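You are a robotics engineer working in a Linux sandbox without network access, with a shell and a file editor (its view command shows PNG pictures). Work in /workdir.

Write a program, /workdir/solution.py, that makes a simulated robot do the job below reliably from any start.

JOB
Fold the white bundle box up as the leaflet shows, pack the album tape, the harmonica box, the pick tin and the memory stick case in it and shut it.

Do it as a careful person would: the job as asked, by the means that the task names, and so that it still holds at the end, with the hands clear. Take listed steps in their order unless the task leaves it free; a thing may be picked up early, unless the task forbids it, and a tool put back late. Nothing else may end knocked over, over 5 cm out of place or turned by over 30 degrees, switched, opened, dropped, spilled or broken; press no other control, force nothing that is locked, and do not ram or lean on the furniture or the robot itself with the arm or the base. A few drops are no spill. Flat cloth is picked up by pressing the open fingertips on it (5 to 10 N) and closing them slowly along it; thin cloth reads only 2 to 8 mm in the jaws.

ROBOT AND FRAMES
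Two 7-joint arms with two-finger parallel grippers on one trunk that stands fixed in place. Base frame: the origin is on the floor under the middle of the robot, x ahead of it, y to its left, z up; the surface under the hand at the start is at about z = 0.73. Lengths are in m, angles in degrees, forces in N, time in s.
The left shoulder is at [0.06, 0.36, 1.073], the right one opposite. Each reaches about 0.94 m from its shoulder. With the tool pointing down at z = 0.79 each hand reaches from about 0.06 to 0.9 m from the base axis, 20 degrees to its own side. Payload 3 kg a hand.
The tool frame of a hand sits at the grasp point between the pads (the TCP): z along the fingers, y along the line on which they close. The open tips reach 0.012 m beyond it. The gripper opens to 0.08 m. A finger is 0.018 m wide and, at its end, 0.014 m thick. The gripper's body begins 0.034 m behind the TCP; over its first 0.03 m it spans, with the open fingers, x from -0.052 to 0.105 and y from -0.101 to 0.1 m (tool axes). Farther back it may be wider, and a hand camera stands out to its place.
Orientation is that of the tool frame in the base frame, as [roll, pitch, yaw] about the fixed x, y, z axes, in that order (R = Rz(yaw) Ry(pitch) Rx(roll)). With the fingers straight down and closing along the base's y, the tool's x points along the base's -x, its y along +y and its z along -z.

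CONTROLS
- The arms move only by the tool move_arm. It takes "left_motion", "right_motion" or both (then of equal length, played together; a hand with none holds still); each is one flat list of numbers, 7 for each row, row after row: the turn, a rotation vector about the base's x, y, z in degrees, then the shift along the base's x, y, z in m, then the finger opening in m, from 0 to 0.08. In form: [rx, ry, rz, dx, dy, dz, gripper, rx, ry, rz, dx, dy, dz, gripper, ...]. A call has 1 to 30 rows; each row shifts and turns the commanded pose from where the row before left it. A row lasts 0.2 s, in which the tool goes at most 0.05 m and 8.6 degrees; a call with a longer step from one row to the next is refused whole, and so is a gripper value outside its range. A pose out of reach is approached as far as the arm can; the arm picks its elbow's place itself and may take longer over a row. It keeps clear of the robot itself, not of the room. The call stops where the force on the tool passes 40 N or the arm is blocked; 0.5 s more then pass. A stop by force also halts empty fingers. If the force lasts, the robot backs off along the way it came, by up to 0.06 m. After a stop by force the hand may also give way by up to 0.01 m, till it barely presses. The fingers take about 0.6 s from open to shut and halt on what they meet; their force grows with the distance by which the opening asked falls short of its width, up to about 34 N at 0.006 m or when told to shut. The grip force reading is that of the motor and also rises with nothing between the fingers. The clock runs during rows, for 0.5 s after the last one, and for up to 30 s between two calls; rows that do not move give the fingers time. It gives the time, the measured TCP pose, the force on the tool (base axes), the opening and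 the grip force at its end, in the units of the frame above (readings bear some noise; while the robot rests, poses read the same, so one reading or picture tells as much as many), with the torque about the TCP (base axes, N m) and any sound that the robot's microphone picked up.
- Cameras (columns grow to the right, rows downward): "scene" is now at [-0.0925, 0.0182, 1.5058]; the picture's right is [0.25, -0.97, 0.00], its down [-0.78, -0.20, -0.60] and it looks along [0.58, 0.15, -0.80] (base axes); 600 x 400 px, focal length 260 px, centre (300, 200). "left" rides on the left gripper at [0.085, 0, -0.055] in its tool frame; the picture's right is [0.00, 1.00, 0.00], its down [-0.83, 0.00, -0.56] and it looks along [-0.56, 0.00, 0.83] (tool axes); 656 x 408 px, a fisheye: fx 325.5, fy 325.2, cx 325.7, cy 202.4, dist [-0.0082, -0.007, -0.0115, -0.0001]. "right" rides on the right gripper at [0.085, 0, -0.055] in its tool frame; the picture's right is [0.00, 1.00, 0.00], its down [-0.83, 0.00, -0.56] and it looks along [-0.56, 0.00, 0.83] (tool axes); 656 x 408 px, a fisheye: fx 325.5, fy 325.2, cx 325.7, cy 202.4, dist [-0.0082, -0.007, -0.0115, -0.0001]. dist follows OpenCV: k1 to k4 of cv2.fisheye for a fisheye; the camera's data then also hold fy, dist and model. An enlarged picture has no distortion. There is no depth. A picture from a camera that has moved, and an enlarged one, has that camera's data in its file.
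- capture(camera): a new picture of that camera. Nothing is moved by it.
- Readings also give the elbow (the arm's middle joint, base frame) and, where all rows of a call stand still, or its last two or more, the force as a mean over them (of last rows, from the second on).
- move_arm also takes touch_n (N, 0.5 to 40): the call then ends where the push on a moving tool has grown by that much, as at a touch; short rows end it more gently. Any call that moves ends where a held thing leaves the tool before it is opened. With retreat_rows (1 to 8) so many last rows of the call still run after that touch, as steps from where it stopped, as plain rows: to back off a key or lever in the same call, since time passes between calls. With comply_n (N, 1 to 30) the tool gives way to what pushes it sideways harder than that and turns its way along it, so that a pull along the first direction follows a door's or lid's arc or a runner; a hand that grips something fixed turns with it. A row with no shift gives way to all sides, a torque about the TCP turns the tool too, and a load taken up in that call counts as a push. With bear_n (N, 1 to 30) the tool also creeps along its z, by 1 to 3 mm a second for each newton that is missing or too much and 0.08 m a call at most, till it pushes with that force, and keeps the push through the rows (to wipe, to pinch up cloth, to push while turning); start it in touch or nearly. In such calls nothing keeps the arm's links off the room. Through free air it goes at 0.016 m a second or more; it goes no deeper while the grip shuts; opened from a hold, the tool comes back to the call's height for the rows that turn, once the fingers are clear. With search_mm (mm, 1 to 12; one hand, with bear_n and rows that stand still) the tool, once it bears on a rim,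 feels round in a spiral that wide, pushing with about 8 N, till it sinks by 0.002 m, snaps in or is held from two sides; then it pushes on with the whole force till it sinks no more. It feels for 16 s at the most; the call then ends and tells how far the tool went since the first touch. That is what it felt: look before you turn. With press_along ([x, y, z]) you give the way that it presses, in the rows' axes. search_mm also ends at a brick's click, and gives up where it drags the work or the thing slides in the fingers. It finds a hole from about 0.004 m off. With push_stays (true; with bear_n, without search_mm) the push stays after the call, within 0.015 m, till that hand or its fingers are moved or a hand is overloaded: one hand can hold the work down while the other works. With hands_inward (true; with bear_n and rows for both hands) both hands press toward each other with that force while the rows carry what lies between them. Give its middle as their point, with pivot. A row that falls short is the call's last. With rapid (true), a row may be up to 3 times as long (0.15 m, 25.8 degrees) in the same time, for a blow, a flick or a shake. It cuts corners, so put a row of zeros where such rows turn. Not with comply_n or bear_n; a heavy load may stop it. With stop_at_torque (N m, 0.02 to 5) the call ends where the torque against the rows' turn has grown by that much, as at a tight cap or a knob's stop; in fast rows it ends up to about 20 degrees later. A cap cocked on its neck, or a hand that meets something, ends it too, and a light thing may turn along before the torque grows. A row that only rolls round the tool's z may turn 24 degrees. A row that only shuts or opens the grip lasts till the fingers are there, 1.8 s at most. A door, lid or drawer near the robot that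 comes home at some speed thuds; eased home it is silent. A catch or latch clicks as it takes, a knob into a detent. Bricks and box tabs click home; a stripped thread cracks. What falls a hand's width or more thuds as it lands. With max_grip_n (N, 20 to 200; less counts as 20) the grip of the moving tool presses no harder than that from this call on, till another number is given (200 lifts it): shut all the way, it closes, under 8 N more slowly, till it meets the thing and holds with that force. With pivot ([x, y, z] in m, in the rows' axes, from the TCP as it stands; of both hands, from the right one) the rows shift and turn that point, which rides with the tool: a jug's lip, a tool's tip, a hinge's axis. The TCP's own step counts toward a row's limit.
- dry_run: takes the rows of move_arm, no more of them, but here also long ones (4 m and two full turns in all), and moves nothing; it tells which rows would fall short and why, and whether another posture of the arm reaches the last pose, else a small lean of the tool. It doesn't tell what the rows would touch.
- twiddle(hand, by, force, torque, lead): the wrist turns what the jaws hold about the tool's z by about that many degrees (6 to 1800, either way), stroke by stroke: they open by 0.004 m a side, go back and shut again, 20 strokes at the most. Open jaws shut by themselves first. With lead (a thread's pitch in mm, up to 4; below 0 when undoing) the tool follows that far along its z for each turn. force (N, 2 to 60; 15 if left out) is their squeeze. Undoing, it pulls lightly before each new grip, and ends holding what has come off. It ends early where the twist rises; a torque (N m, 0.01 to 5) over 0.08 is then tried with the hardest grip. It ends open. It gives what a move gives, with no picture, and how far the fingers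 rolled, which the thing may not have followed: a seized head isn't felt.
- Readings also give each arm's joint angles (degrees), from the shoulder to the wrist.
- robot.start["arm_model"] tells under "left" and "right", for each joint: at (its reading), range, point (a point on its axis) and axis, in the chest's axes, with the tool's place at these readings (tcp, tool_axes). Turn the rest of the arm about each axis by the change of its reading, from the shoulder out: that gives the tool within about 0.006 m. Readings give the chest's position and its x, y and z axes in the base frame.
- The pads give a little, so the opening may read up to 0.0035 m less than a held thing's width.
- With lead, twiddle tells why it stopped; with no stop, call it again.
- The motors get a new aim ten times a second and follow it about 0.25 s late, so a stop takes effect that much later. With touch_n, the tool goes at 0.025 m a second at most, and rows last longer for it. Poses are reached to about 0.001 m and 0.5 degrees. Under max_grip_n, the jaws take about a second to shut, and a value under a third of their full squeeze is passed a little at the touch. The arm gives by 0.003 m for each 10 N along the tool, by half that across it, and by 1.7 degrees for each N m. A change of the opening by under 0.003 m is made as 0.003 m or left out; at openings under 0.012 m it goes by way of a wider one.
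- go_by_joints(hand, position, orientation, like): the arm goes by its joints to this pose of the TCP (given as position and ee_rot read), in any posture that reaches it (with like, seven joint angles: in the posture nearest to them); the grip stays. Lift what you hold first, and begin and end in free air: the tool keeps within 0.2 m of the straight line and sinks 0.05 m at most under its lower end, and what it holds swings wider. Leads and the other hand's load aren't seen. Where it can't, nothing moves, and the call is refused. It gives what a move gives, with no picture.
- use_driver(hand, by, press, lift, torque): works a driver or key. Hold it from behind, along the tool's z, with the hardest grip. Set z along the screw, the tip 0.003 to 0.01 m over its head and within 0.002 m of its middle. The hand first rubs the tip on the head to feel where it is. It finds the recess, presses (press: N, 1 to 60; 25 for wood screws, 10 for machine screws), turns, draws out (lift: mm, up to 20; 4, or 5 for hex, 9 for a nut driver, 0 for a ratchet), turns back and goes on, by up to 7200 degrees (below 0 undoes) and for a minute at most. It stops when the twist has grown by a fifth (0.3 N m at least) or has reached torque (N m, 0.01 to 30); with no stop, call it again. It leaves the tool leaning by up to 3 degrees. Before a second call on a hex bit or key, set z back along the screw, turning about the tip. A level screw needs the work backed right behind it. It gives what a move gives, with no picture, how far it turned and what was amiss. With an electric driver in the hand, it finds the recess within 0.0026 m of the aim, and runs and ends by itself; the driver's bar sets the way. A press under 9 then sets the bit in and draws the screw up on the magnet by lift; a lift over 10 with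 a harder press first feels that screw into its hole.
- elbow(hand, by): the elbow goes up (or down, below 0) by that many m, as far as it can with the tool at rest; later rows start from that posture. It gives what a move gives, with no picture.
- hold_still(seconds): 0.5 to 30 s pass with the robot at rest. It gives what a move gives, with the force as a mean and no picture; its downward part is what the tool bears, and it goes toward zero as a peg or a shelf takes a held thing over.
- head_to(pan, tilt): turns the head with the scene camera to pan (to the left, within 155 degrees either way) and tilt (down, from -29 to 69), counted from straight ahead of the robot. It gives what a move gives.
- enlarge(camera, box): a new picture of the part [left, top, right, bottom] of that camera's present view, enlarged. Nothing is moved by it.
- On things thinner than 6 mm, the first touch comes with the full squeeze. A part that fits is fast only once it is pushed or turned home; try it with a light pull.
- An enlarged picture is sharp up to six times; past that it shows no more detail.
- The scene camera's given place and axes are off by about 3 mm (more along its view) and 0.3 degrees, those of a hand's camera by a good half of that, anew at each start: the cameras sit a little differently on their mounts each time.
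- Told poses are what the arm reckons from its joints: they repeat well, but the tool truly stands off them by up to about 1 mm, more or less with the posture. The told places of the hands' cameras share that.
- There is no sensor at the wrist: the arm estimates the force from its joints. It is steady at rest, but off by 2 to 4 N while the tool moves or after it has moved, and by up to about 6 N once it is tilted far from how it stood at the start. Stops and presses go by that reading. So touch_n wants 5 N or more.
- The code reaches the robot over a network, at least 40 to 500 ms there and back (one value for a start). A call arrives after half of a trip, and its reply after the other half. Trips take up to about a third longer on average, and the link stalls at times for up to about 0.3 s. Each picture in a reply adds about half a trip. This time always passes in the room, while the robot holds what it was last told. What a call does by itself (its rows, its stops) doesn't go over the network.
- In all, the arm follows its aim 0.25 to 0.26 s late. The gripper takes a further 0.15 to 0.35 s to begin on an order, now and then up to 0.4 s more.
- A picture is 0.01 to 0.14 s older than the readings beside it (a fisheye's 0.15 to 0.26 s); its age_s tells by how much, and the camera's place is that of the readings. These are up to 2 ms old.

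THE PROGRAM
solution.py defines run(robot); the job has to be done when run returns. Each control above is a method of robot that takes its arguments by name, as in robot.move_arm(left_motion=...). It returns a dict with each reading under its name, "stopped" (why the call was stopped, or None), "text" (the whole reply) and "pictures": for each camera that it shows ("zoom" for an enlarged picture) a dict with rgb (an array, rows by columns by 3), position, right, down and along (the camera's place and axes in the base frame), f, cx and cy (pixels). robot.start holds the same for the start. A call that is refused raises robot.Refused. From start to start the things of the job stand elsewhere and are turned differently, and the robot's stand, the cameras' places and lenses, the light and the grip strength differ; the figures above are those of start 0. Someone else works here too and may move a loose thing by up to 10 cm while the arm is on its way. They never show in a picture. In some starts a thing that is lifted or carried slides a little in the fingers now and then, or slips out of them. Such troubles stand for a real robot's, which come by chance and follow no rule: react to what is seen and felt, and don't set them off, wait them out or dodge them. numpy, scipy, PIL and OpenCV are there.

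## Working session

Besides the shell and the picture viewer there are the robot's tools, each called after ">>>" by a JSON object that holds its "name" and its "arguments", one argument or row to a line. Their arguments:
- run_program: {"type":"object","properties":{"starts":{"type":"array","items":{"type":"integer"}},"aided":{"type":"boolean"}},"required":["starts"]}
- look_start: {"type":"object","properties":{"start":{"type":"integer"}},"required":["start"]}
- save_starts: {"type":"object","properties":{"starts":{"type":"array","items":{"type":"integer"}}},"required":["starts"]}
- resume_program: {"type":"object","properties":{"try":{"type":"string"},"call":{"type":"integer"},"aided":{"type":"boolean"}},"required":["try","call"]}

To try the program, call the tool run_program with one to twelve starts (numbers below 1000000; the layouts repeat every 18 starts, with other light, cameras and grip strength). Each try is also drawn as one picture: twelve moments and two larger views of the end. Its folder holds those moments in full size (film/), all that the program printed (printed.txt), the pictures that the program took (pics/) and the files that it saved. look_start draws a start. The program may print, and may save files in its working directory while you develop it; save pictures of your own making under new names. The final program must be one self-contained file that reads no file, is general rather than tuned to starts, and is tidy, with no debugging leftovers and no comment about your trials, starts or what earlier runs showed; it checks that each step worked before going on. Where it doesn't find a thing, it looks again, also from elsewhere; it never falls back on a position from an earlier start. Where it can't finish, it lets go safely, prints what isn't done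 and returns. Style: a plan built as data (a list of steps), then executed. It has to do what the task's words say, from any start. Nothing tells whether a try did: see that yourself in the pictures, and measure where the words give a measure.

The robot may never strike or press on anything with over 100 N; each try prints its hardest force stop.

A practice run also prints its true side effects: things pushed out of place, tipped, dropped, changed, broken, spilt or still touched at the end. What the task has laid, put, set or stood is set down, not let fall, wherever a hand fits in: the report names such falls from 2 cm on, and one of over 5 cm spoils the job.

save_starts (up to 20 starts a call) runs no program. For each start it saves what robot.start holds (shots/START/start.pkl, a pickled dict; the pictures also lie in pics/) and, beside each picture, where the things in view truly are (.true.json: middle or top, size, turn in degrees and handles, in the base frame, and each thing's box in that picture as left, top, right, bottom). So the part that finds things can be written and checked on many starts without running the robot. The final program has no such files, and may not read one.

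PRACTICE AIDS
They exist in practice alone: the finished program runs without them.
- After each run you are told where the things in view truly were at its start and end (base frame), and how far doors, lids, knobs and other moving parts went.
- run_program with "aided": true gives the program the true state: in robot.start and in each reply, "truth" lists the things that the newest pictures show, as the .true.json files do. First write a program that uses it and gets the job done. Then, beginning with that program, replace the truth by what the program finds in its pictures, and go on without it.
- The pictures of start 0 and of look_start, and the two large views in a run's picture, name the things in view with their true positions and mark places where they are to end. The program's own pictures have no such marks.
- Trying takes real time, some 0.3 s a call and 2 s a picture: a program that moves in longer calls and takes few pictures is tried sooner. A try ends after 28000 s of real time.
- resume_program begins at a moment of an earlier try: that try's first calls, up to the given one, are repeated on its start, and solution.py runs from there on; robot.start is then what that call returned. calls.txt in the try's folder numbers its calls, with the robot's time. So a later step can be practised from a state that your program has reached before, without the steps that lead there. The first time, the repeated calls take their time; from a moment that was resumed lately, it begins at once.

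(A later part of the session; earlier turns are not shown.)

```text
truly, at the end (base frame, m): white bundle box middle [0.515, 0.063, 0.731], turned 6.0 degrees; white bundle box wall top middle [0.524, -0.02, 0.783], turned to 88.7 degrees (shut 90.0, open 0.0); white bundle box lid middle [0.514, 0.07, 0.782], turned to 92.4 degrees (shut 90.0, open 0.0); white bundle box back wall middle [0.506, 0.15, 0.757], turned to 87.7 degrees (shut 90.0, open 0.0); white bundle box front wall middle [0.524, -0.023, 0.757], turned to 89.4 degrees (shut 90.0, open 0.0); bundle goods board middle [0.501, -0.173, 0.742], turned -84.0 degrees; white bundle box inner wall middle [0.523, -0.016, 0.758], turned to 90.5 degrees (shut 90.0, open 0.0); white bundle box lid flap middle [0.523, -0.012, 0.761], turned to 87.3 degrees (shut 90.0, open 0.0); white bundle box left back ear middle [0.429, 0.138, 0.757], turned to 89.5 degrees (shut 90.0, open 0.0); white bundle box left lid wing middle [0.414, 0.056, 0.762], turned to 93.6 degrees (shut 90.0, open 0.0); white bundle box right side middle [0.621, 0.074, 0.757], turned to 89.3 degrees (shut 90.0, open 0.0); white bundle box left side middle [0.409, 0.052, 0.757], turned to 90.3 degrees (shut 90.0, open 0.0); box leaflet middle [0.81, 0.226, 0.863], turned -79.0 degrees
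truly, parts that move: white bundle box right side turns from 90 (shut) to 0 (open) degrees: 0 at the start, 0 to 137.1 on the way, 89.3 at the end; white bundle box back wall turns from 90 (shut) to 0 (open) degrees: -0 at the start, -0.2 to 90.5 on the way, 87.7 at the end; white bundle box right back ear turns from 90 (shut) to 0 (open) degrees: 0 at the start, -3.8 to 161.2 on the way, 89.4 at the end; white bundle box front wall turns from 90 (shut) to 0 (open) degrees: -0 at the start, -0.1 to 91 on the way, 89.4 at the end; white bundle box right front ear turns from 90 (shut) to 0 (open) degrees: -0 at the start, -3.7 to 172 on the way, 89.6 at the end; white bundle box wall top turns from 90 (shut) to 0 (open) degrees: -0 at the start, -0 to 90.6 on the way, 88.7 at the end; white bundle box left side turns from 90 (shut) to 0 (open) degrees: 0 at the start, 0 to 143.3 on the way, 90.3 at the end; white bundle box lid turns from 90 (shut) to 0 (open) degrees: -0 at the start, -0.7 to 92.4 on the way, 92.4 at the end
pack the harmonica box: stopped in row 5 (right hand): the held thing left the tool; the commanded pose is now the measured one
The box is folded, packed and shut.

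start 114: the program ran to its end; ended at 615 s after 333 calls; force stops 1, the hardest at 40 N; side effects: none; picture: runs/119_start114/film.png
truly, at the start (base frame, m): white bundle box middle [0.495, 0.185, 0.731], turned 13.0 degrees; album tape middle [0.592, -0.144, 0.773], turned -86.0 degrees; white bundle box inside top [0.495, 0.187, 0.733], turned 13.0 degrees; harmonica box middle [0.502, -0.151, 0.751], turned -86.0 degrees; pick tin middle [0.413, -0.107, 0.748], turned -86.0 degrees; memory stick case middle [0.42, -0.202, 0.747], turned -86.0 degrees; white bundle box front wall middle [0.52, 0.076, 0.731], turned to -0.0 degrees (shut 90.0, open 0.0); white bundle box left side middle [0.366, 0.157, 0.731], turned to 0.0 degrees (shut 90.0, open 0.0); white bundle box back wall middle [0.471, 0.295, 0.731], turned to -0.0 degrees (shut 90.0, open 0.0); white bundle box wall top middle [0.526, 0.048, 0.731], turned to -0.0 degrees (shut 90.0, open 0.0); white bundle box right side middle [0.624, 0.214, 0.731], turned to 0.0 degrees (shut 90.0, open 0.0); white bundle box inner wall middle [0.532, 0.02, 0.731], turned to -0.0 degrees (shut 90.0, open 0.0); white bundle box left front ear middle [0.391, 0.047, 0.731], turned to -0.0 degrees (shut 90.0, open 0.0); white bundle box right front ear middle [0.649, 0.104, 0.731], turned to -0.0 degrees (shut 90.0, open 0.0); white bundle box left back ear middle [0.342, 0.266, 0.731], turned to 0.0 degrees (shut 90.0, open 0.0); white bundle box right back ear middle [0.6, 0.323, 0.731], turned to 0.0 degrees (shut 90.0, open 0.0)
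truly, at the end (base frame, m): white bundle box wall top middle [0.518, -0.011, 0.783], turned to 85.4 degrees (shut 90.0, open 0.0); white bundle box lid middle [0.51, 0.079, 0.782], turned to 92.9 degrees (shut 90.0, open 0.0); white bundle box back wall middle [0.503, 0.16, 0.757], turned to 87.7 degrees (shut 90.0, open 0.0); white bundle box front wall middle [0.518, -0.014, 0.757], turned to 89.5 degrees (shut 90.0, open 0.0); bundle goods board middle [0.497, -0.151, 0.742], turned -86.0 degrees; white bundle box inner wall middle [0.517, -0.007, 0.758], turned to 93.8 degrees (shut 90.0, open 0.0); white bundle box lid flap middle [0.517, -0.003, 0.76], turned to 86.9 degrees (shut 90.0, open 0.0); white bundle box left back ear middle [0.425, 0.148, 0.757], turned to 89.5 degrees (shut 90.0, open 0.0); white bundle box left front ear middle [0.441, -0.018, 0.757], turned to 89.6 degrees (shut 90.0, open 0.0); white bundle box left lid wing middle [0.409, 0.067, 0.762], turned to 90.9 degrees (shut 90.0, open 0.0); white bundle box left side middle [0.404, 0.063, 0.757], turned to 90.0 degrees (shut 90.0, open 0.0); white bundle box right side middle [0.617, 0.082, 0.757], turned to 89.3 degrees (shut 90.0, open 0.0); box leaflet middle [0.824, 0.193, 0.863], turned -86.0 degrees
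truly, parts that move: white bundle box front wall turns from 90 (shut) to 0 (open) degrees: -0 at the start, -0.1 to 91 on the way, 89.5 at the end; white bundle box left side turns from 90 (shut) to 0 (open) degrees: 0 at the start, 0 to 141.3 on the way, 90 at the end; white bundle box back wall turns from 90 (shut) to 0 (open) degrees: -0 at the start, -0.1 to 90.5 on the way, 87.7 at the end; white bundle box wall top turns from 90 (shut) to 0 (open) degrees: -0 at the start, -0 to 85.6 on the way, 85.4 at the end; white bundle box right side turns from 90 (shut) to 0 (open) degrees: 0 at the start, 0 to 135.7 on the way, 89.3 at the end; white bundle box inner wall turns from 90 (shut) to 0 (open) degrees: -0 at the start, -0 to 110.5 on the way, 93.8 at the end; white bundle box left front ear turns from 90 (shut) to 0 (open) degrees: -0 at the start, -11 to 172 on the way, 89.6 at the end; white bundle box right front ear turns from 90 (shut) to 0 (open) degrees: -0 at the start, -1.7 to 171.6 on the way, 89.6 at the end
The box is folded, packed and shut.
```

```bash
cd /workdir/dev; wc -l src/*.py; ls /workdir/runs | tail -15; cat /workdir/runs/119_start115/printed.txt
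```

```text
   46 src/a_head.py
   89 src/b_box.py
  260 src/c_vision.py
   25 src/d_table.py
  121 src/e_goods.py
  189 src/f_arms.py
  689 src/g_job.py
   93 src/h_plan.py
 1512 total
116_start38
116_start41
116_start48
117_start26
118_start33
119_start109
119_start110
119_start111
119_start112
119_start113
119_start114
119_start115
119_start116
119_start118
119_start120
raise the near side: the card has sprung back
fold the lid's wings: the near side is not between the fingers
fold the lid's wings: the near side is not between the fingers
fold the lid's wings: the near side is not between the fingers
fold the lid's wings: the near side is not between the fingers
Not done: fold the lid's wings; fold the lid's flap and raise the back wall; pack the album tape; pack the harmonica box; pack the pick tin; pack the memory stick case; shut the lid
```

```bash
cd /workdir/dev; cat src/a_head.py src/b_box.py src/c_vision.py
```

```text
"""Folds the bundle box from its flat blank, packs four things in it and shuts it.

Lengths are in mm and angles in degrees; heights count from the table top. The box's frame has
its origin in the middle of the floor panel, u across the box (away from the robot) and v toward
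the lid (to the robot's left). "Far" is the side at +u, "near" the side at -u.
"""
import re
import time
from collections import namedtuple
from contextlib import suppress

import cv2
import numpy as np
from scipy import ndimage
from scipy.spatial.transform import Rotation

TABLE_Z = 730.0


class Trouble(Exception):
    """A step broke off on its way."""


class Unfinished(Trouble):
    """A step ran to its end, but did not bring about what it should."""


def sin(angle):
    return np.sin(np.radians(angle))


def cos(angle):
    return np.cos(np.radians(angle))


def turn(axis, angle):
    return Rotation.from_euler(axis, angle, degrees=True)


def unit(vectors):
    return vectors / (np.linalg.norm(vectors, axis=-1, keepdims=True) + 1e-9)


def dot(a, b):
    return (a * b).sum(-1)


# ---------------------------------------------------------------- the box

CARD = 3.0
FAR, NEAR = 1, -1
SIDE_NAME = {FAR: "far", NEAR: "near"}


class Panel:
    """A convex piece of the flat blank. Its outline starts with its hinge to the parent."""

    def __init__(self, parent, outline, creases=()):
        self.parent = parent
        corners = np.c_[np.array(outline, float), np.full(len(outline), CARD / 2)]
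        edges = np.roll(corners, -1, 0) - corners
        outward = unit(np.cross(edges, [0, 0, 1]))
        outward *= np.sign(dot(outward, corners - corners.mean(0)))[:, None]
        self.hinge, self.axis = corners[0], np.cross([0, 0, 1], outward[0])
        self.normals = np.vstack([outward, [0, 0, 1], [0, 0, -1]])
        self.offsets = np.r_[dot(outward, corners), CARD, 0]
        marks = []
        for i, edge in enumerate(edges):
            count = int(np.linalg.norm(edge) // 8)
            marks += [(corners[i] + edge * (k + 0.5) / count, unit(edge), outward[i],
                       i > 0 and i not in creases) for k in range(count)]
        self.marks, self.along, self.outward, self.cut = map(np.array, zip(*marks))


def band(v0, half0, v1, half1):
    return [(-half0, v0), (half0, v0), (half1, v1), (-half1, v1)]


def make_panels():
    panels = {
        "floor": Panel(None, band(-86.5, 106.5, 86.5, 106.5), (1, 2, 3)),
        "front": Panel("floor", band(-86.5, 106.5, -137.4, 106.5), (2,)),
        "top": Panel("front", band(-137.4, 104, -144.5, 104), (2,)),
        "inner": Panel("top", band(-144.5, 103.5, -193.2, 100.5)),
        "back": Panel("floor", band(86.5, 106.5, 137.5, 106.5), (2,)),
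        "lid": Panel("back", band(137.5, 102, 300.5, 102), (1, 2, 3)),
        "flap": Panel("lid", band(300.5, 97, 343.5, 85)),
    }
    side = np.array([(106.5, -83.3), (106.5, 83.3), (157.5, 83.3), (157.5, -83.3)])
    ear = np.array([(109.5, 83.3), (155.5, 83.3), (155.5, 123), (145.5, 142.5), (109.5, 142.5)])
    wing = np.array([(102, 144), (102, 293), (144.5, 283), (144.5, 200), (137, 170), (120, 147)])
    for sign, name in SIDE_NAME.items():
        panels[f"{name} side"] = Panel("floor", side * (sign, 1), (1, 3))
        panels[f"{name} back ear"] = Panel(f"{name} side", ear * (sign, 1))
        panels[f"{name} front ear"] = Panel(f"{name} side", ear * (sign, -1))
        panels[f"{name} wing"] = Panel("lid", wing * (sign, 1))
    return panels


PANELS = make_panels()


def placed_panels(state):
    """Turn and shift of each panel, for a state that holds x, y, yaw and the creases' angles."""
    placed = {None: (turn("z", state["yaw"]).as_matrix(), np.array([state["x"], state["y"], 0]))}
    for name, panel in PANELS.items():
        rot, shift = placed[panel.parent]
        fold = cv2.Rodrigues(panel.axis * np.radians(state.get(name, 0.0)))[0]
        placed[name] = (rot @ fold, shift + rot @ (panel.hinge - fold @ panel.hinge))
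    return placed


def edge_marks(placed):
    """Points along all panels' edges, with the directions along, outward and up from the card."""
    parts = []
    for name, panel in PANELS.items():
        rot, shift = placed[name]
        parts.append((panel.marks @ rot.T + shift, panel.along @ rot.T, panel.outward @ rot.T,
                      np.tile(rot[:, 2], (len(panel.marks), 1)), panel.cut))
    return [np.concatenate(part) for part in zip(*parts)]


def first_hits(placed, eye, points):
    """Where the rays from the eye first meet the box; 1 is at the points, inf is nowhere."""
    first = np.full(len(points), np.inf)
    for name, panel in PANELS.items():
        rot, shift = placed[name]
        normals = panel.normals @ rot.T
        rate = (points - eye) @ normals.T + 1e-9
        reach = (panel.offsets - normals @ (eye - shift)) / rate
        enter = np.where(rate < 0, reach, 0).max(1)
        leave = np.where(rate > 0, reach, np.inf).min(1)
        first = np.where(enter < leave, np.minimum(first, enter), first)
    return first


# ---------------------------------------------------------------- seeing

CAMERAS = ("scene", "left", "right")
MOUNT = ("right", "down", "along", "pitch", "pan", "roll")


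def mount_spreads(cameras):
    """How far each camera may sit off its told place, in shift and turn."""
    return {(camera, key): spread * (1 if camera == "scene" else 0.6)
            for camera in cameras for key, spread in zip(MOUNT, (3, 3, 5, 0.3, 0.3, 0.3))}


class Picture:
    """A white-balanced picture with its camera. A state may correct the camera's mount."""

    def __init__(self, camera, data, white=None):
        self.camera, self.data = camera, data
        rgb = np.asarray(data["rgb"], np.float32)
        if white is None:
            darkest, brightest = rgb.min(2), rgb.max(2)
            usable = (brightest < 250) & (darkest > 0.55 * brightest)
            white = rgb[usable & (darkest >= np.percentile(darkest[usable], 85))].mean(0)
        self.white, self.rgb = white, rgb * np.float32(200 / white)

    def hide_fingers(self, opening):
        """Blacks out the part of a hand camera's picture that the fingers take up."""
        outline = np.array([(0, 282), (58, 282), (140, 410), (0, 410)]) + (1.4 * opening - 2, 0)
        for sign in (1, -1):
            cv2.fillConvexPoly(self.rgb, np.int32(outline * (sign, 1) + (self.data["cx"], 0)), 0)

    def mount(self, state):
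        error = np.array([state.get((self.camera, key), 0.0) for key in MOUNT])
        axes = np.array([self.data[key] for key in MOUNT[:3]])
        eye = 1000 * np.array(self.data["position"]) - (0, 0, TABLE_Z) + error[:3] @ axes
        return eye, cv2.Rodrigues(np.radians(error[3:]))[0] @ axes

    def pixels(self, points, state):
        eye, axes = self.mount(state)
        local, data = (points - eye) @ axes.T, self.data
        if data.get("model") == "fisheye":
            radius = np.hypot(local[..., 0], local[..., 1]) + 1e-9
            angle = np.minimum(np.arctan2(radius, local[..., 2]), 1.3)
            scale = angle * np.polyval([*data["dist"][::-1], 1], angle ** 2) / radius
        else:
            scale = 1 / np.maximum(local[..., 2], 1e-3)
        focal = np.array([data["f"], data.get("fy", data["f"])])
        return local[..., :2] * scale[..., None] * focal + (data["cx"] - 0.5, data["cy"] - 0.5)

    def colours(self, pixels):
        """Colours at the pixels; black outside the picture."""
        flat = pixels.astype(np.float32).reshape(len(pixels), -1, 2)
        return cv2.remap(self.rgb, flat, None, cv2.INTER_LINEAR).reshape(*pixels.shape[:-1], 3)


def greenness(rgb):
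    return (rgb[..., 1] - np.maximum(rgb[..., 0], rgb[..., 2] - 4)) / (rgb.sum(-1) + 20)


def brownness(rgb):
    return (rgb[..., 0] - rgb[..., 2]) / (rgb.sum(-1) + 20)


def is_table(rgb):
    return greenness(rgb) > 0.04


def is_card(rgb):
    return (rgb.min(-1) > 100) & (np.ptp(rgb, axis=-1) < 0.2 * rgb.max(-1))


def visible_marks(picture, state):
    """The marks that lie on the box's outline and those on cut edges that face the camera.

    Gives for each its number, its offset across the card and the way out of the box or edge.
    """
    placed = placed_panels(state)
    points, along, outward, up, cut = edge_marks(placed)
    eye = picture.mount(state)[0]
    view = unit(points - eye)
    across = unit(np.cross(along, view))
    outline = []
    for face in (1, -1):
        out = across * np.sign(dot(across, outward + face * up))[:, None]
        rim = points + face * up * CARD / 2
        index = np.flatnonzero(dot(view, outward) * dot(view, face * up) < 0)
        for gap in (1.5, 6):
            index = index[np.isinf(first_hits(placed, eye, rim[index] + gap * out[index]))]
        outline.append((index, np.full(len(index), face * CARD / 2), out[index]))
    index = np.flatnonzero(cut & (dot(view, outward) < -0.5))
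    index = index[first_hits(placed, eye, points[index] + outward[index]) > 1]
    return [np.concatenate(part) for part in zip(*outline)], (index, np.zeros(len(index)), across[index])


def mark_places(marks, index, offset):
    return marks[0][index] + offset[:, None] * marks[3][index]


def find_outline(profiles, _, allowed):
    """The step from card to table on each profile, and whether there is a clear one."""
    green = ndimage.uniform_filter1d(np.clip(greenness(profiles), 0, 0.09), 4, axis=1)
    inner, outer = np.roll(green, 2, 1), np.roll(green, -3, 1)
    lit = np.roll(profiles.min(2), 3, 1) > 45
    step = (outer - inner) * allowed * lit * (inner < 0.04) * (outer > 0.04)
    rows, best = np.arange(len(profiles))[:, None], step.argmax(1)
    window = np.clip(best[:, None] + np.arange(-4, 4), 0, profiles.shape[1] - 1)
    red = profiles[rows, window, 0]
    contrast = red[:, 1] - red[:, -1]
    share = np.clip((red - red[:, -1:]) / np.maximum(contrast, 1)[:, None], 0, 1)
    share[:, 0] = 1
    place = np.where(contrast > 30, window[:, 0] - 0.5 + share.sum(1), best)
    return place, step.max(1) > 0.03


def find_cut_edge(profiles, widths, allowed):
    """The middle of the brown strip on each profile, and whether there is a clear one."""
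    brown = ndimage.gaussian_filter1d(np.clip(brownness(profiles), 0, 0.25), 0.8, axis=1)
    rows, steps = np.arange(len(profiles))[:, None], np.arange(profiles.shape[1])

    def beside(share, more):
        distance = np.rint(widths * share + more).astype(int)[:, None]
        return [brown[rows, np.clip(steps + way * distance, 0, steps[-1])] for way in (1, -1)]

    ridge = ((brown + sum(beside(0.3, 0))) / 3 - np.maximum(*beside(0.5, 2.5))) * allowed
    best = ridge.argmax(1)
    weight = np.maximum(ridge - 0.5 * ridge.max(1, keepdims=True), 0) * (abs(steps - best[:, None]) < 7)
    return (weight @ steps) / (weight.sum(1) + 1e-9), (ridge.max(1) > 0.035) & (widths > 2)


Edges = namedtuple("Edges", "picture index offset normal pixel scale")
PLACE_SPREADS = {"x": 10, "y": 10, "yaw": 3}


class Fit(namedtuple("Fit", "state doubt agreeing conflicting")):
    """A state, how uncertain its fitted entries are, and how many edge points agree or conflict with it."""

    @property
    def merit(self):
        return self.agreeing - 2 * self.conflicting

    @property
    def convincing(self):
        return self.agreeing > 70 and self.conflicting <= 12


def measure_edges(picture, state, reach):
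    """Looks for the box's edges within reach (mm) of where the state puts them."""
    marks, found = edge_marks(placed_panels(state)), []
    steps = np.arange(-48, 49)
    for (index, offset, out), finder in zip(visible_marks(picture, state), (find_outline, find_cut_edge)):
        if not len(index):
            continue
        points = mark_places(marks, index, offset)
        pixel = picture.pixels(points, state)
        along, across, thick = (picture.pixels(points + way, state) - pixel
                                for way in (marks[1][index], out, CARD * marks[3][index]))
        normal = unit(along[:, ::-1] * (1, -1))
        normal *= np.sign(dot(normal, across))[:, None]
        scale = dot(normal, across)
        line = pixel[:, None] + steps[:, None] * normal[:, None]
        colours = np.array([picture.colours(line + k * along[:, None]) for k in np.arange(-3, 3.1, 0.75)])
        inside = ndimage.minimum_filter1d(colours.sum(3).min(0), 9, axis=1) > 12
        allowed = inside & (abs(steps) <= np.clip(reach * scale, 3, 40)[:, None])
        place, clear = finder(colours.mean(0), abs(dot(normal, thick)), allowed)
        pixel = pixel + (place + steps[0])[:, None] * normal
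        found.append(Edges(picture, *(a[clear] for a in (index, offset, normal, pixel, scale))))
    return found


def conflicts(picture, state):
    """How many points just inside the box's outline show the table or the room's floor instead of card."""
    index, offset, out = visible_marks(picture, state)[0]
    points = mark_places(edge_marks(placed_panels(state)), index, offset) - 4 * out
    colours = picture.colours(picture.pixels(points, state)) if len(index) else np.zeros((0, 3))
    return (is_table(colours) | (brownness(colours) > 0.27)).sum()


def fit_box(pictures, guess, spreads, reach=12):
    """Fits the state's entries named in spreads to the pictures."""
    keys, prior = list(spreads), np.array(list(spreads.values()), float)
    start = np.array([guess.get(key, 0.0) for key in keys])
    values = start.copy()

    def misses(values, found):
        state = {**guess, **dict(zip(keys, values))}
        marks = edge_marks(placed_panels(state))
        return np.concatenate([[]] + [
            dot(e.picture.pixels(mark_places(marks, e.index, e.offset), state) - e.pixel, e.normal)
            / (0.5 + 0.3 * e.scale) for e in found])

    for near in np.geomspace(reach, 2, 5):
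        state = {**guess, **dict(zip(keys, values))}
        found = [edges for picture in pictures for edges in measure_edges(picture, state, near)]
        miss = misses(values, found)
        slopes = np.array([(misses(values + 0.01 * step, found) - miss) / 0.01 for step in np.eye(len(keys))]).T
        change = np.zeros(len(keys))
        for width in np.geomspace(2 * near, near / 2, 8):
            weights = 0.25 / (1 + ((miss + slopes @ change) / width) ** 2) ** 2
            information = slopes.T * weights @ slopes + np.diag(prior ** -2)
            change = -np.linalg.solve(information, slopes.T @ (weights * miss) + (values - start) / prior ** 2)
        values = values + change
    state, doubt = {**guess, **dict(zip(keys, values))}, np.diag(np.linalg.inv(information)) ** 0.5
    return Fit(state, dict(zip(keys, doubt)), (abs(miss + slopes @ change) < 1.2).sum(),
               sum(conflicts(picture, state) for picture in pictures))


def fit_creases(pictures, guess, creases, afresh=False):
    """Fits the box's place and these creases. Other angles are tried where the guessed ones lead nowhere."""
    spreads = {**PLACE_SPREADS, **dict.fromkeys(creases, 15)}
    fit = fit_box(pictures, guess, spreads)
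    for name in [*creases] * (2 if afresh else 1):
        for angle in range(0, 101, 20) if afresh or fit.doubt[name] > 3 or fit.conflicting > 12 else ():
            other = fit_box(pictures, {**fit.state, name: angle}, spreads)
            if other.merit > fit.merit + 10 and other.doubt[name] < 2:
                fit = other
    return fit


GRID = 4.0
GRID_X, GRID_Y = np.arange(100, 1000, GRID), np.arange(-600, 1000, GRID)


def top_view(picture, state):
    """The picture laid on the table's plane, with x down the rows and y along them."""
    x, y = np.meshgrid(GRID_X, GRID_Y, indexing="ij")
    return picture.colours(picture.pixels(np.dstack([x, y, 0 * x]), state))


def search_box(picture, guess, span, yaws):
    """Searches round the guess for the place where card lies inside the outline and table outside."""
    view, (index, offset, out) = top_view(picture, guess), visible_marks(picture, guess)[0]
    eye, middle = picture.mount(guess)[0], np.array([guess["x"], guess["y"]])
    points = mark_places(edge_marks(placed_panels(guess)), index, offset)[::2]
    shifts = np.stack(np.meshgrid(*[np.arange(-span, span + 1, 8)] * 2), -1).reshape(-1, 1, 2)
    masks, best, place = ((-7, is_card(view)), (7, is_table(view))), 0, guess
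    for yaw in yaws if len(points) else ():
        score = 0
        for gap, mask in masks:
            ray = points + gap * out[::2] - eye
            shadow = (eye - ray * eye[2] / ray[:, 2:])[:, :2] - middle
            places = shadow @ turn("z", yaw).as_matrix()[:2, :2].T + middle + shifts
            cells = np.clip(np.rint((places - (GRID_X[0], GRID_Y[0])) / GRID), 0, np.array(mask.shape) - 1)
            score = score + mask[tuple(cells.astype(int).transpose(2, 0, 1))] / 2
        score = (score ** 2).mean(1)
        if score.max() > best:
            x, y = middle + shifts[score.argmax(), 0]
            best, place = score.max(), {**guess, "x": x, "y": y, "yaw": guess["yaw"] + yaw}
    return place


def seek_box(pictures, guess, span, turn_span, spreads):
    """Searches one picture after the other for a box that may lie far from the guess."""
    fits = []
    for picture in pictures:
        rough = search_box(picture, guess, span, np.arange(-turn_span, turn_span + 1, 4))
        fits.append(fit_box(pictures, search_box(picture, rough, 24, (-3, 0, 3)), spreads, 20))
        if fits[-1].convincing:
            break
    return max(fits, key=lambda fit: fit.merit)
```

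```bash
cd /workdir/dev; cat src/d_table.py src/e_goods.py src/f_arms.py
```

```text
Table = namedtuple("Table", "edge leaflet board")


def survey_table(picture, state):
    """Finds the free part of the table round the flat blank.

    Gives the x of the near edge, the x of the leaflet's foot and the y at which the board of goods ends.
    """
    x, y = np.meshgrid(GRID_X, GRID_Y, indexing="ij")
    eye = picture.mount(state)[0]
    blank = np.isfinite(first_hits(placed_panels(state), eye, np.c_[x.ravel(), y.ravel(), 0 * x.ravel()]))
    blank = ndimage.binary_dilation(blank.reshape(x.shape), iterations=2)
    green = ndimage.binary_opening(is_table(top_view(picture, state)), iterations=2)
    labels = ndimage.label(green | blank)[0]
    top = green & (labels == labels[blank][0])
    xs, ys = GRID_X[top.sum(1) > 25], GRID_Y[top.sum(0) > 15]
    if not len(xs) or not len(ys):
        raise Trouble("the table is not seen")
    taken = ndimage.binary_opening(~green & ~blank & (x > xs[0]) & (y > ys[0]), iterations=3)
    ahead = taken & (x > state["x"] + 100) & (abs(y - state["y"] - 50) < 150)
    leaflet = x[ahead].min(initial=GRID_X[-1])
    beside = taken & (x < leaflet - 20) & (y < state["y"] - 80)
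    return Table(xs[0], leaflet, y[beside].max(initial=ys[0]))


# ---------------------------------------------------------------- the goods

FELT = 9.0        # height of the board on which the goods stand
FINGER_ROW = 272  # below this row a hand's camera sees the fingers

# Faces are the widths and heights with which a thing can rest; u, v and camera tell how it is packed.
Good = namedtuple("Good", "name length faces hue u v camera")
TAPE = Good("album tape", 109, ((17, 69), (69, 17)), (245, 35), -33, -18, 180)
HARMONICA = Good("harmonica box", 108, ((34, 24), (24, 34)), (47, 8), -33, 54, 180)
TIN = Good("pick tin", 50, ((50, 18),), (355, 14), 57, 44, 213)
CASE = Good("memory stick case", 70, ((38, 17),), (179, 16), 60, -25, 270)
GOODS = (TAPE, HARMONICA, TIN, CASE)
Found = namedtuple("Found", "x y yaw floor width height")


def corners(good, found):
    angles = np.arange(0, 360, 20)
    outline = np.c_[cos(angles), sin(angles)] if good is TIN else np.array([(1, 1), (1, -1), (-1, -1), (-1, 1)])
    points = [np.c_[outline * (good.length / 2, found.width / 2), np.full(len(outline), z)] for z in (0, found.height)]
    return turn("z", found.yaw).apply(np.vstack(points)) + (found.x, found.y, found.floor)


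def filled(points, shape):
    """A mask of the points' convex hull; they are given as column and row."""
    hull = cv2.convexHull(np.rint(16 * np.clip(points, -5000, 5000)).astype(np.int32))
    return cv2.fillConvexPoly(np.zeros(shape, np.uint8), hull, 255, cv2.LINE_AA, 4).astype(np.float32) / 255


def has_hue(hue, middle, span):
    return abs((hue - middle + 180) % 360 - 180) < span


def likeness(picture, good):
    """How much each pixel speaks for the thing. Glare and white print do so a little."""
    rgb = cv2.GaussianBlur(picture.rgb, (0, 0), 0.8)
    hue, saturation, value = cv2.split(cv2.cvtColor(rgb, cv2.COLOR_RGB2HSV))

    def tinted(middle, span, least):
        return has_hue(hue, middle, span) * np.clip((saturation - least) / 0.08, 0, 1) * (value > 8)

    glare = 0.25 * ((value > 140) & (saturation < 0.25))
    if good is not TAPE:
        return np.maximum(tinted(*good.hue, 0.2), glare)
    felt = has_hue(hue, 215, 15) & (abs(saturation - 0.2) < 0.1) & (value > 40)
    felt_saturation, felt_value = np.median([saturation[felt], value[felt]], 1) if felt.sum() > 500 else (0.2, 90)
    dark = np.clip((0.65 - value / felt_value) / 0.15, 0, 1) * (value > 8) * ~is_table(rgb) * (1 - tinted(25, 20, 0.45))
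    if picture.camera != "scene":
        dark[FINGER_ROW:] /= 2
    return np.max([tinted(*good.hue, felt_saturation + 0.03), dark, 0.7 * tinted(335, 35, 0.4), glare], 0)


def edge_field(rgb):
    """Two channels that tell the direction of each pixel's edge, however faint it is."""
    across, down = (cv2.Sobel(np.log(rgb + 10), -1, *order) for order in ((1, 0), (0, 1)))
    field = ((across + 1j * down) ** 2).sum(2)
    return np.dstack([field.real, field.imag]) / (abs(field) + 0.1)[..., None]


def template(shadow, half, margin):
    """What likeness and edge_field should show of a thing whose corners lie at these cells."""
    inside = filled(shadow, (2 * half + 1,) * 2)
    around = cv2.dilate(inside, np.ones((2 * margin + 1,) * 2)) - inside
    lines = np.zeros((*inside.shape, 2), np.float32)
    for points in (shadow, shadow[len(shadow) // 2:]):
        rim = cv2.convexHull(np.rint(16 * points).astype(np.int32))[:, 0]
        for start, end in zip(rim, np.roll(rim, 1, 0)):
            twice = 2 * np.arctan2(*(end - start)[::-1])
            cv2.line(lines, start.tolist(), end.tolist(), (-np.cos(twice), -np.sin(twice)), shift=4)
    return np.dstack([inside / max(inside.sum(), 1) - 0.6 * around / max(around.sum(), 1),
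                      lines / max(lines.any(2).sum(), 1)]).astype(np.float32)


def fit_good(picture, state, good, guess, span, others=(), faces=None, stay=0.0):
    """Slides the thing's silhouette over the picture, within span of the guess, which is favoured by stay.

    Gives the best score and place.
    """
    evidence, eye = likeness(picture, good), picture.mount(state)[0]
    for other in others:
        evidence *= 1 - filled(picture.pixels(corners(*other), state), evidence.shape)
    layers = np.dstack([evidence, picture.rgb]).astype(np.float32)

    def best_match(found, reach, cell, turns):
        half = int(100 / cell)
        steps = cell * np.arange(-half - reach // cell, half + reach // cell + 1)
        x, y = np.meshgrid(found.x + steps, found.y + steps)
        top = found.floor + found.height
        pixels = picture.pixels(np.dstack([x, y, np.full_like(x, top)]), state)
        plane, matches = cv2.remap(layers, pixels.astype(np.float32), None, cv2.INTER_LINEAR), []
        plane = np.dstack([plane[..., 0], edge_field(plane[..., 1:])]).astype(np.float32)
        for yaw in found.yaw + (turns if good is not TIN else np.zeros(1)):
            rays = corners(good, found._replace(yaw=yaw)) - eye
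            shadow = (eye + rays * (top - eye[2]) / rays[:, 2:])[:, :2] - (found.x, found.y)
            scores = cv2.matchTemplate(plane, template(shadow / cell + half, half, 6 // cell), cv2.TM_CCORR)
            scores += stay * (np.hypot(x - guess.x, y - guess.y) < 3)[half:-half, half:-half]
            row, column = np.add(np.unravel_index(scores.argmax(), scores.shape), half)
            matches.append((scores.max(), found._replace(x=x[row, column], y=y[row, column], yaw=yaw)))
        return max(matches)

    fits = []
    for rank, (width, height) in enumerate(faces or good.faces):
        found = guess._replace(width=width, height=height)
        for search in ((span, 3, np.arange(-90, 90, 6)), (30, 2, np.arange(-12, 13, 2)), (20, 1, np.arange(-4, 5))):
            score, found = best_match(found, *search)
        fits.append((score - 0.08 * rank, found))
    return max(fits)


def near_end(picture, state, good, middle, heading):
    """How far a thing held over the box reaches from the middle of its underside, along the heading."""
    reach = np.arange(good.length / 2 - 28, 86)
    lines = [turn("z", heading).apply(np.c_[reach, 0 * reach + aside, 0 * reach]) for aside in (0, -30, 30)]
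    colours = picture.colours(picture.pixels(middle + np.array(lines), state))
    hue, saturation, value = cv2.split(cv2.cvtColor(colours, cv2.COLOR_RGB2HSV))
    if good is TAPE:
        seen = value[0] < 0.55 * value[1:].min(0)
    else:
        seen = has_hue(hue[0], good.hue[0], 2 * good.hue[1]) & (saturation[0] > (0.55 if good is HARMONICA else 0.25))
    return reach[np.cumsum(seen - 0.4).argmax()]


# ---------------------------------------------------------------- the arms

HANDS = ("left", "right")
TIP = 12.5        # from the TCP to the fingertips
FINGER = 13.0     # thickness of a fingertip
RIM = 9.0         # half of its width

Pose = namedtuple("Pose", "point rot opening")
Place = namedtuple("Place", "x y yaw")


def hand_rot(camera, lean_u=0.0, lean_v=0.0):
    """Fingers down, the hand's camera toward that heading, the wrist leaning toward +u and +v."""
    return turn("y", lean_u) * turn("x", -lean_v) * turn("z", camera) * turn("x", 180)


def at(point, rot, opening, x=0.0, y=0.0, depth=0.0):
    """The pose that brings a spot of the fingers (tool x and y, depth behind the tips) to the point."""
    return Pose(np.array(point, float) - rot.apply([x, y, TIP - depth]), rot, opening)


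def low(point, rot, opening, x=0.0, y=0.0):
    """Like at(), but the point's height is that of the fingertips' lowest corner."""
    pose = at(point, rot, opening, x, y)
    up = rot.inv().apply([0, 0, 1])
    pose.point[2] = point[2] - TIP * up[2] + RIM * abs(up[0]) + (opening / 2 + FINGER) * abs(up[1])
    return pose


def to_table(pose, place):
    heading = turn("z", place.yaw)
    return Pose(heading.apply(pose.point) + (place.x, place.y, 0), heading * pose.rot, pose.opening)


def to_box(pose, place):
    back = turn("z", -place.yaw)
    return Pose(back.apply(pose.point - (place.x, place.y, 0)), back * pose.rot, pose.opening)


def difference(start, goal):
    """The turn (a rotation vector) and the shift from one pose to another."""
    return (goal.rot * start.rot.inv()).as_rotvec(degrees=True), goal.point - start.point


def between(start, goal, row, rows):
    """The pose after so many rows. The opening changes in steps that the gripper can follow."""
    spin, shift = difference(start, goal)
    change = goal.opening - start.opening
    steps = np.clip(abs(change) // 4, 1, rows)
    return Pose(start.point + shift * row / rows, Rotation.from_rotvec(spin * row / rows, degrees=True) * start.rot,
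                start.opening + change * np.ceil(row * steps / rows) / steps)


def posture(hand, pose, elbow):
    """Joint angles that about reach the pose, with the elbow swung to the left by that angle."""
    sign, upper_arm, forearm = -1 if hand == "left" else 1, 326, 393
    way = pose.point + pose.rot.apply([0, 0, -207]) - (60, -360 * sign, 1073 - TABLE_Z)
    way[:2] -= 88 * unit(way[:2])
    span = min(np.linalg.norm(way), 700)
    bearing, rise, lift, bend = np.degrees([
        np.arctan2(way[1], way[0]), np.arcsin(unit(way)[2]),
        np.arccos((upper_arm ** 2 + span ** 2 - forearm ** 2) / (2 * upper_arm * span)),
        np.arccos((span ** 2 - upper_arm ** 2 - forearm ** 2) / (2 * upper_arm * forearm))])
    upper = Rotation.from_rotvec(-elbow * unit(way), degrees=True) * turn("ZY", [bearing, 75.4 - rise - lift])
    wrist = (upper * turn("y", bend + 26.7)).inv() * pose.rot
    joints = np.r_[upper.as_euler("ZYZ", degrees=True), bend + 26.7, wrist.as_euler("ZYZ", degrees=True)]
    joints[::2] *= sign
    joints[6] = (joints[6] + 209) % 360 - 209
    return joints.tolist()


class Arms:
    """Moves the hands through poses in the box's frame, which lies at self.place."""

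    def __init__(self, robot):
        self.robot, self.reading, self.place = robot, robot.start, Place(0, 0, 0)
        self.told = {hand: self.measured(hand) for hand in HANDS}
        self.aims = dict(self.told)
        self.clicks = 0

    def measured(self, hand):
        return Pose(1000 * np.array(self.reading[f"{hand}_position"]) - (0, 0, TABLE_Z),
                    turn("xyz", self.reading[f"{hand}_ee_rot"]), 1000 * self.reading[f"{hand}_opening"])

    def pose(self, hand):
        return to_box(self.measured(hand), self.place)

    def aim(self, hand):
        return to_box(self.aims[hand], self.place)

    def force(self, hand):
        return turn("z", -self.place.yaw).apply(self.reading[f"{hand}_force"])

    def note(self, reply):
        self.reading = reply
        self.clicks += " ".join(re.findall(r"heard:.*", reply["text"])).count("click")

    def wait(self, seconds):
        self.note(self.robot.hold_still(seconds=seconds))

    def move(self, left=None, right=None, **manner):
        """Takes each hand to its pose, or through its list of poses, side by side."""
        paths = {hand: [path] if isinstance(path, Pose) else path
                 for hand, path in zip(HANDS, (left, right)) if path is not None}
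        self.follow({hand: [to_table(pose, self.place) for pose in path] for hand, path in paths.items()}, **manner)

    def slide(self, hands, goal, step):
        """Moves the box's frame to the goal, and these hands with it."""
        places = [Place(*place) for place in np.linspace(self.place, goal, 7)[1:]]
        self.follow({hand: [to_table(self.aim(hand), place) for place in places] for hand in hands},
                    step=step, spin=3, hold=1)
        self.place = goal

    def follow(self, paths, step=35, spin=8, hold=0, carrying=False, **guard):
        """Goes at most step mm and spin degrees a row, and then rests for hold rows."""
        rows, last = [], self.told
        for leg in range(max(map(len, paths.values()))):
            goal = {**self.aims, **{hand: path[min(leg, len(path) - 1)] for hand, path in paths.items()}}
            count = 1
            for hand in HANDS:
                angle, way = map(np.linalg.norm, difference(last[hand], goal[hand]))
                grip = abs(goal[hand].opening - last[hand].opening)
                count = max(count, int(np.ceil(max(way / step, angle / spin, grip / 22))))
            rows += [{hand: between(last[hand], goal[hand], row + 1, count) for hand in HANDS}
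                     for row in range(count)]
            last = goal
        self.aims = last
        try:
            self.play(rows + [last] * hold, carrying, step < 10 and not guard, guard)
        except Trouble:
            self.aims.update({hand: self.told[hand] for hand in paths})
            raise

    def has_strayed(self, hand, aim):
        """Whether a hand stands farther off its aim than the force explains, as after passing close by the trunk."""
        return np.linalg.norm(self.measured(hand).point - aim.point) > 5 + np.linalg.norm(self.force(hand))

    def play(self, rows, carrying, slow, guard):
        """Sends the rows.

        They go on after a near miss, after card has sprung from the fingers, and after one jolt in slow work.
        """
        halts = jolts = 0
        while rows:
            count = int(np.ceil(len(rows) / np.ceil(len(rows) / 30)))
            self.send(rows[:count], guard)
            short = re.search(r"out of reach.*", self.reading["text"])
            stop = self.reading["stopped"] or short and short[0]
            row = min(count, int((re.search(r"row (\d+)", stop or "") or (0, count))[1])) - 1
            astray = [hand for hand in HANDS if stop or self.has_strayed(hand, rows[row][hand])]
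            self.told = {hand: self.measured(hand)._replace(opening=aim.opening) if hand in astray else aim
                         for hand, aim in rows[row].items()}
            if not astray:
                rows = rows[count:]
                continue
            halts += 1
            if self.reading["stopped"]:
                jolts += "left the tool" not in stop
                harmless, rows = not carrying and jolts <= slow, rows[row:]
            else:
                harmless = all(np.linalg.norm(self.told[hand].point - rows[row][hand].point) < 20 for hand in HANDS)
                rows = rows[row + 1:] or [rows[row]] * (halts == 1)
            if not harmless or halts > 8:
                raise Trouble((stop or "a hand does not get there").split(" (the readings")[0])
            rows[:1] = [{hand: between(self.told[hand], goal[hand], k, 3) for hand in HANDS}
                        for goal in rows[:1] for k in (1, 2, 3)]

    def send(self, rows, guard):
        motions = {}
        for hand in HANDS:
            path = [self.told[hand]] + [row[hand] for row in rows]
            numbers = np.array([np.r_[np.concatenate(difference(a, b)), np.clip(b.opening, 0, 80)]
                                for a, b in zip(path, path[1:])])
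            motions[f"{hand}_motion"] = (numbers / (1, 1, 1, 1000, 1000, 1000, 1000)).ravel().tolist()
        self.note(self.robot.move_arm(**motions, **guard))

    def swing(self, hand, pose, elbow):
        """Goes to a pose in free air by the joints, with the elbow swung to the left by that angle."""
        goal = to_table(pose, self.place)
        try:
            self.note(self.robot.go_by_joints(
                hand=hand, position=((goal.point + (0, 0, TABLE_Z)) / 1000).tolist(),
                orientation=goal.rot.as_euler("xyz", degrees=True).tolist(), like=posture(hand, goal, elbow)))
            self.told[hand] = self.measured(hand)._replace(opening=self.told[hand].opening)
        except self.robot.Refused:
            pass
        self.follow({hand: [goal]})
```

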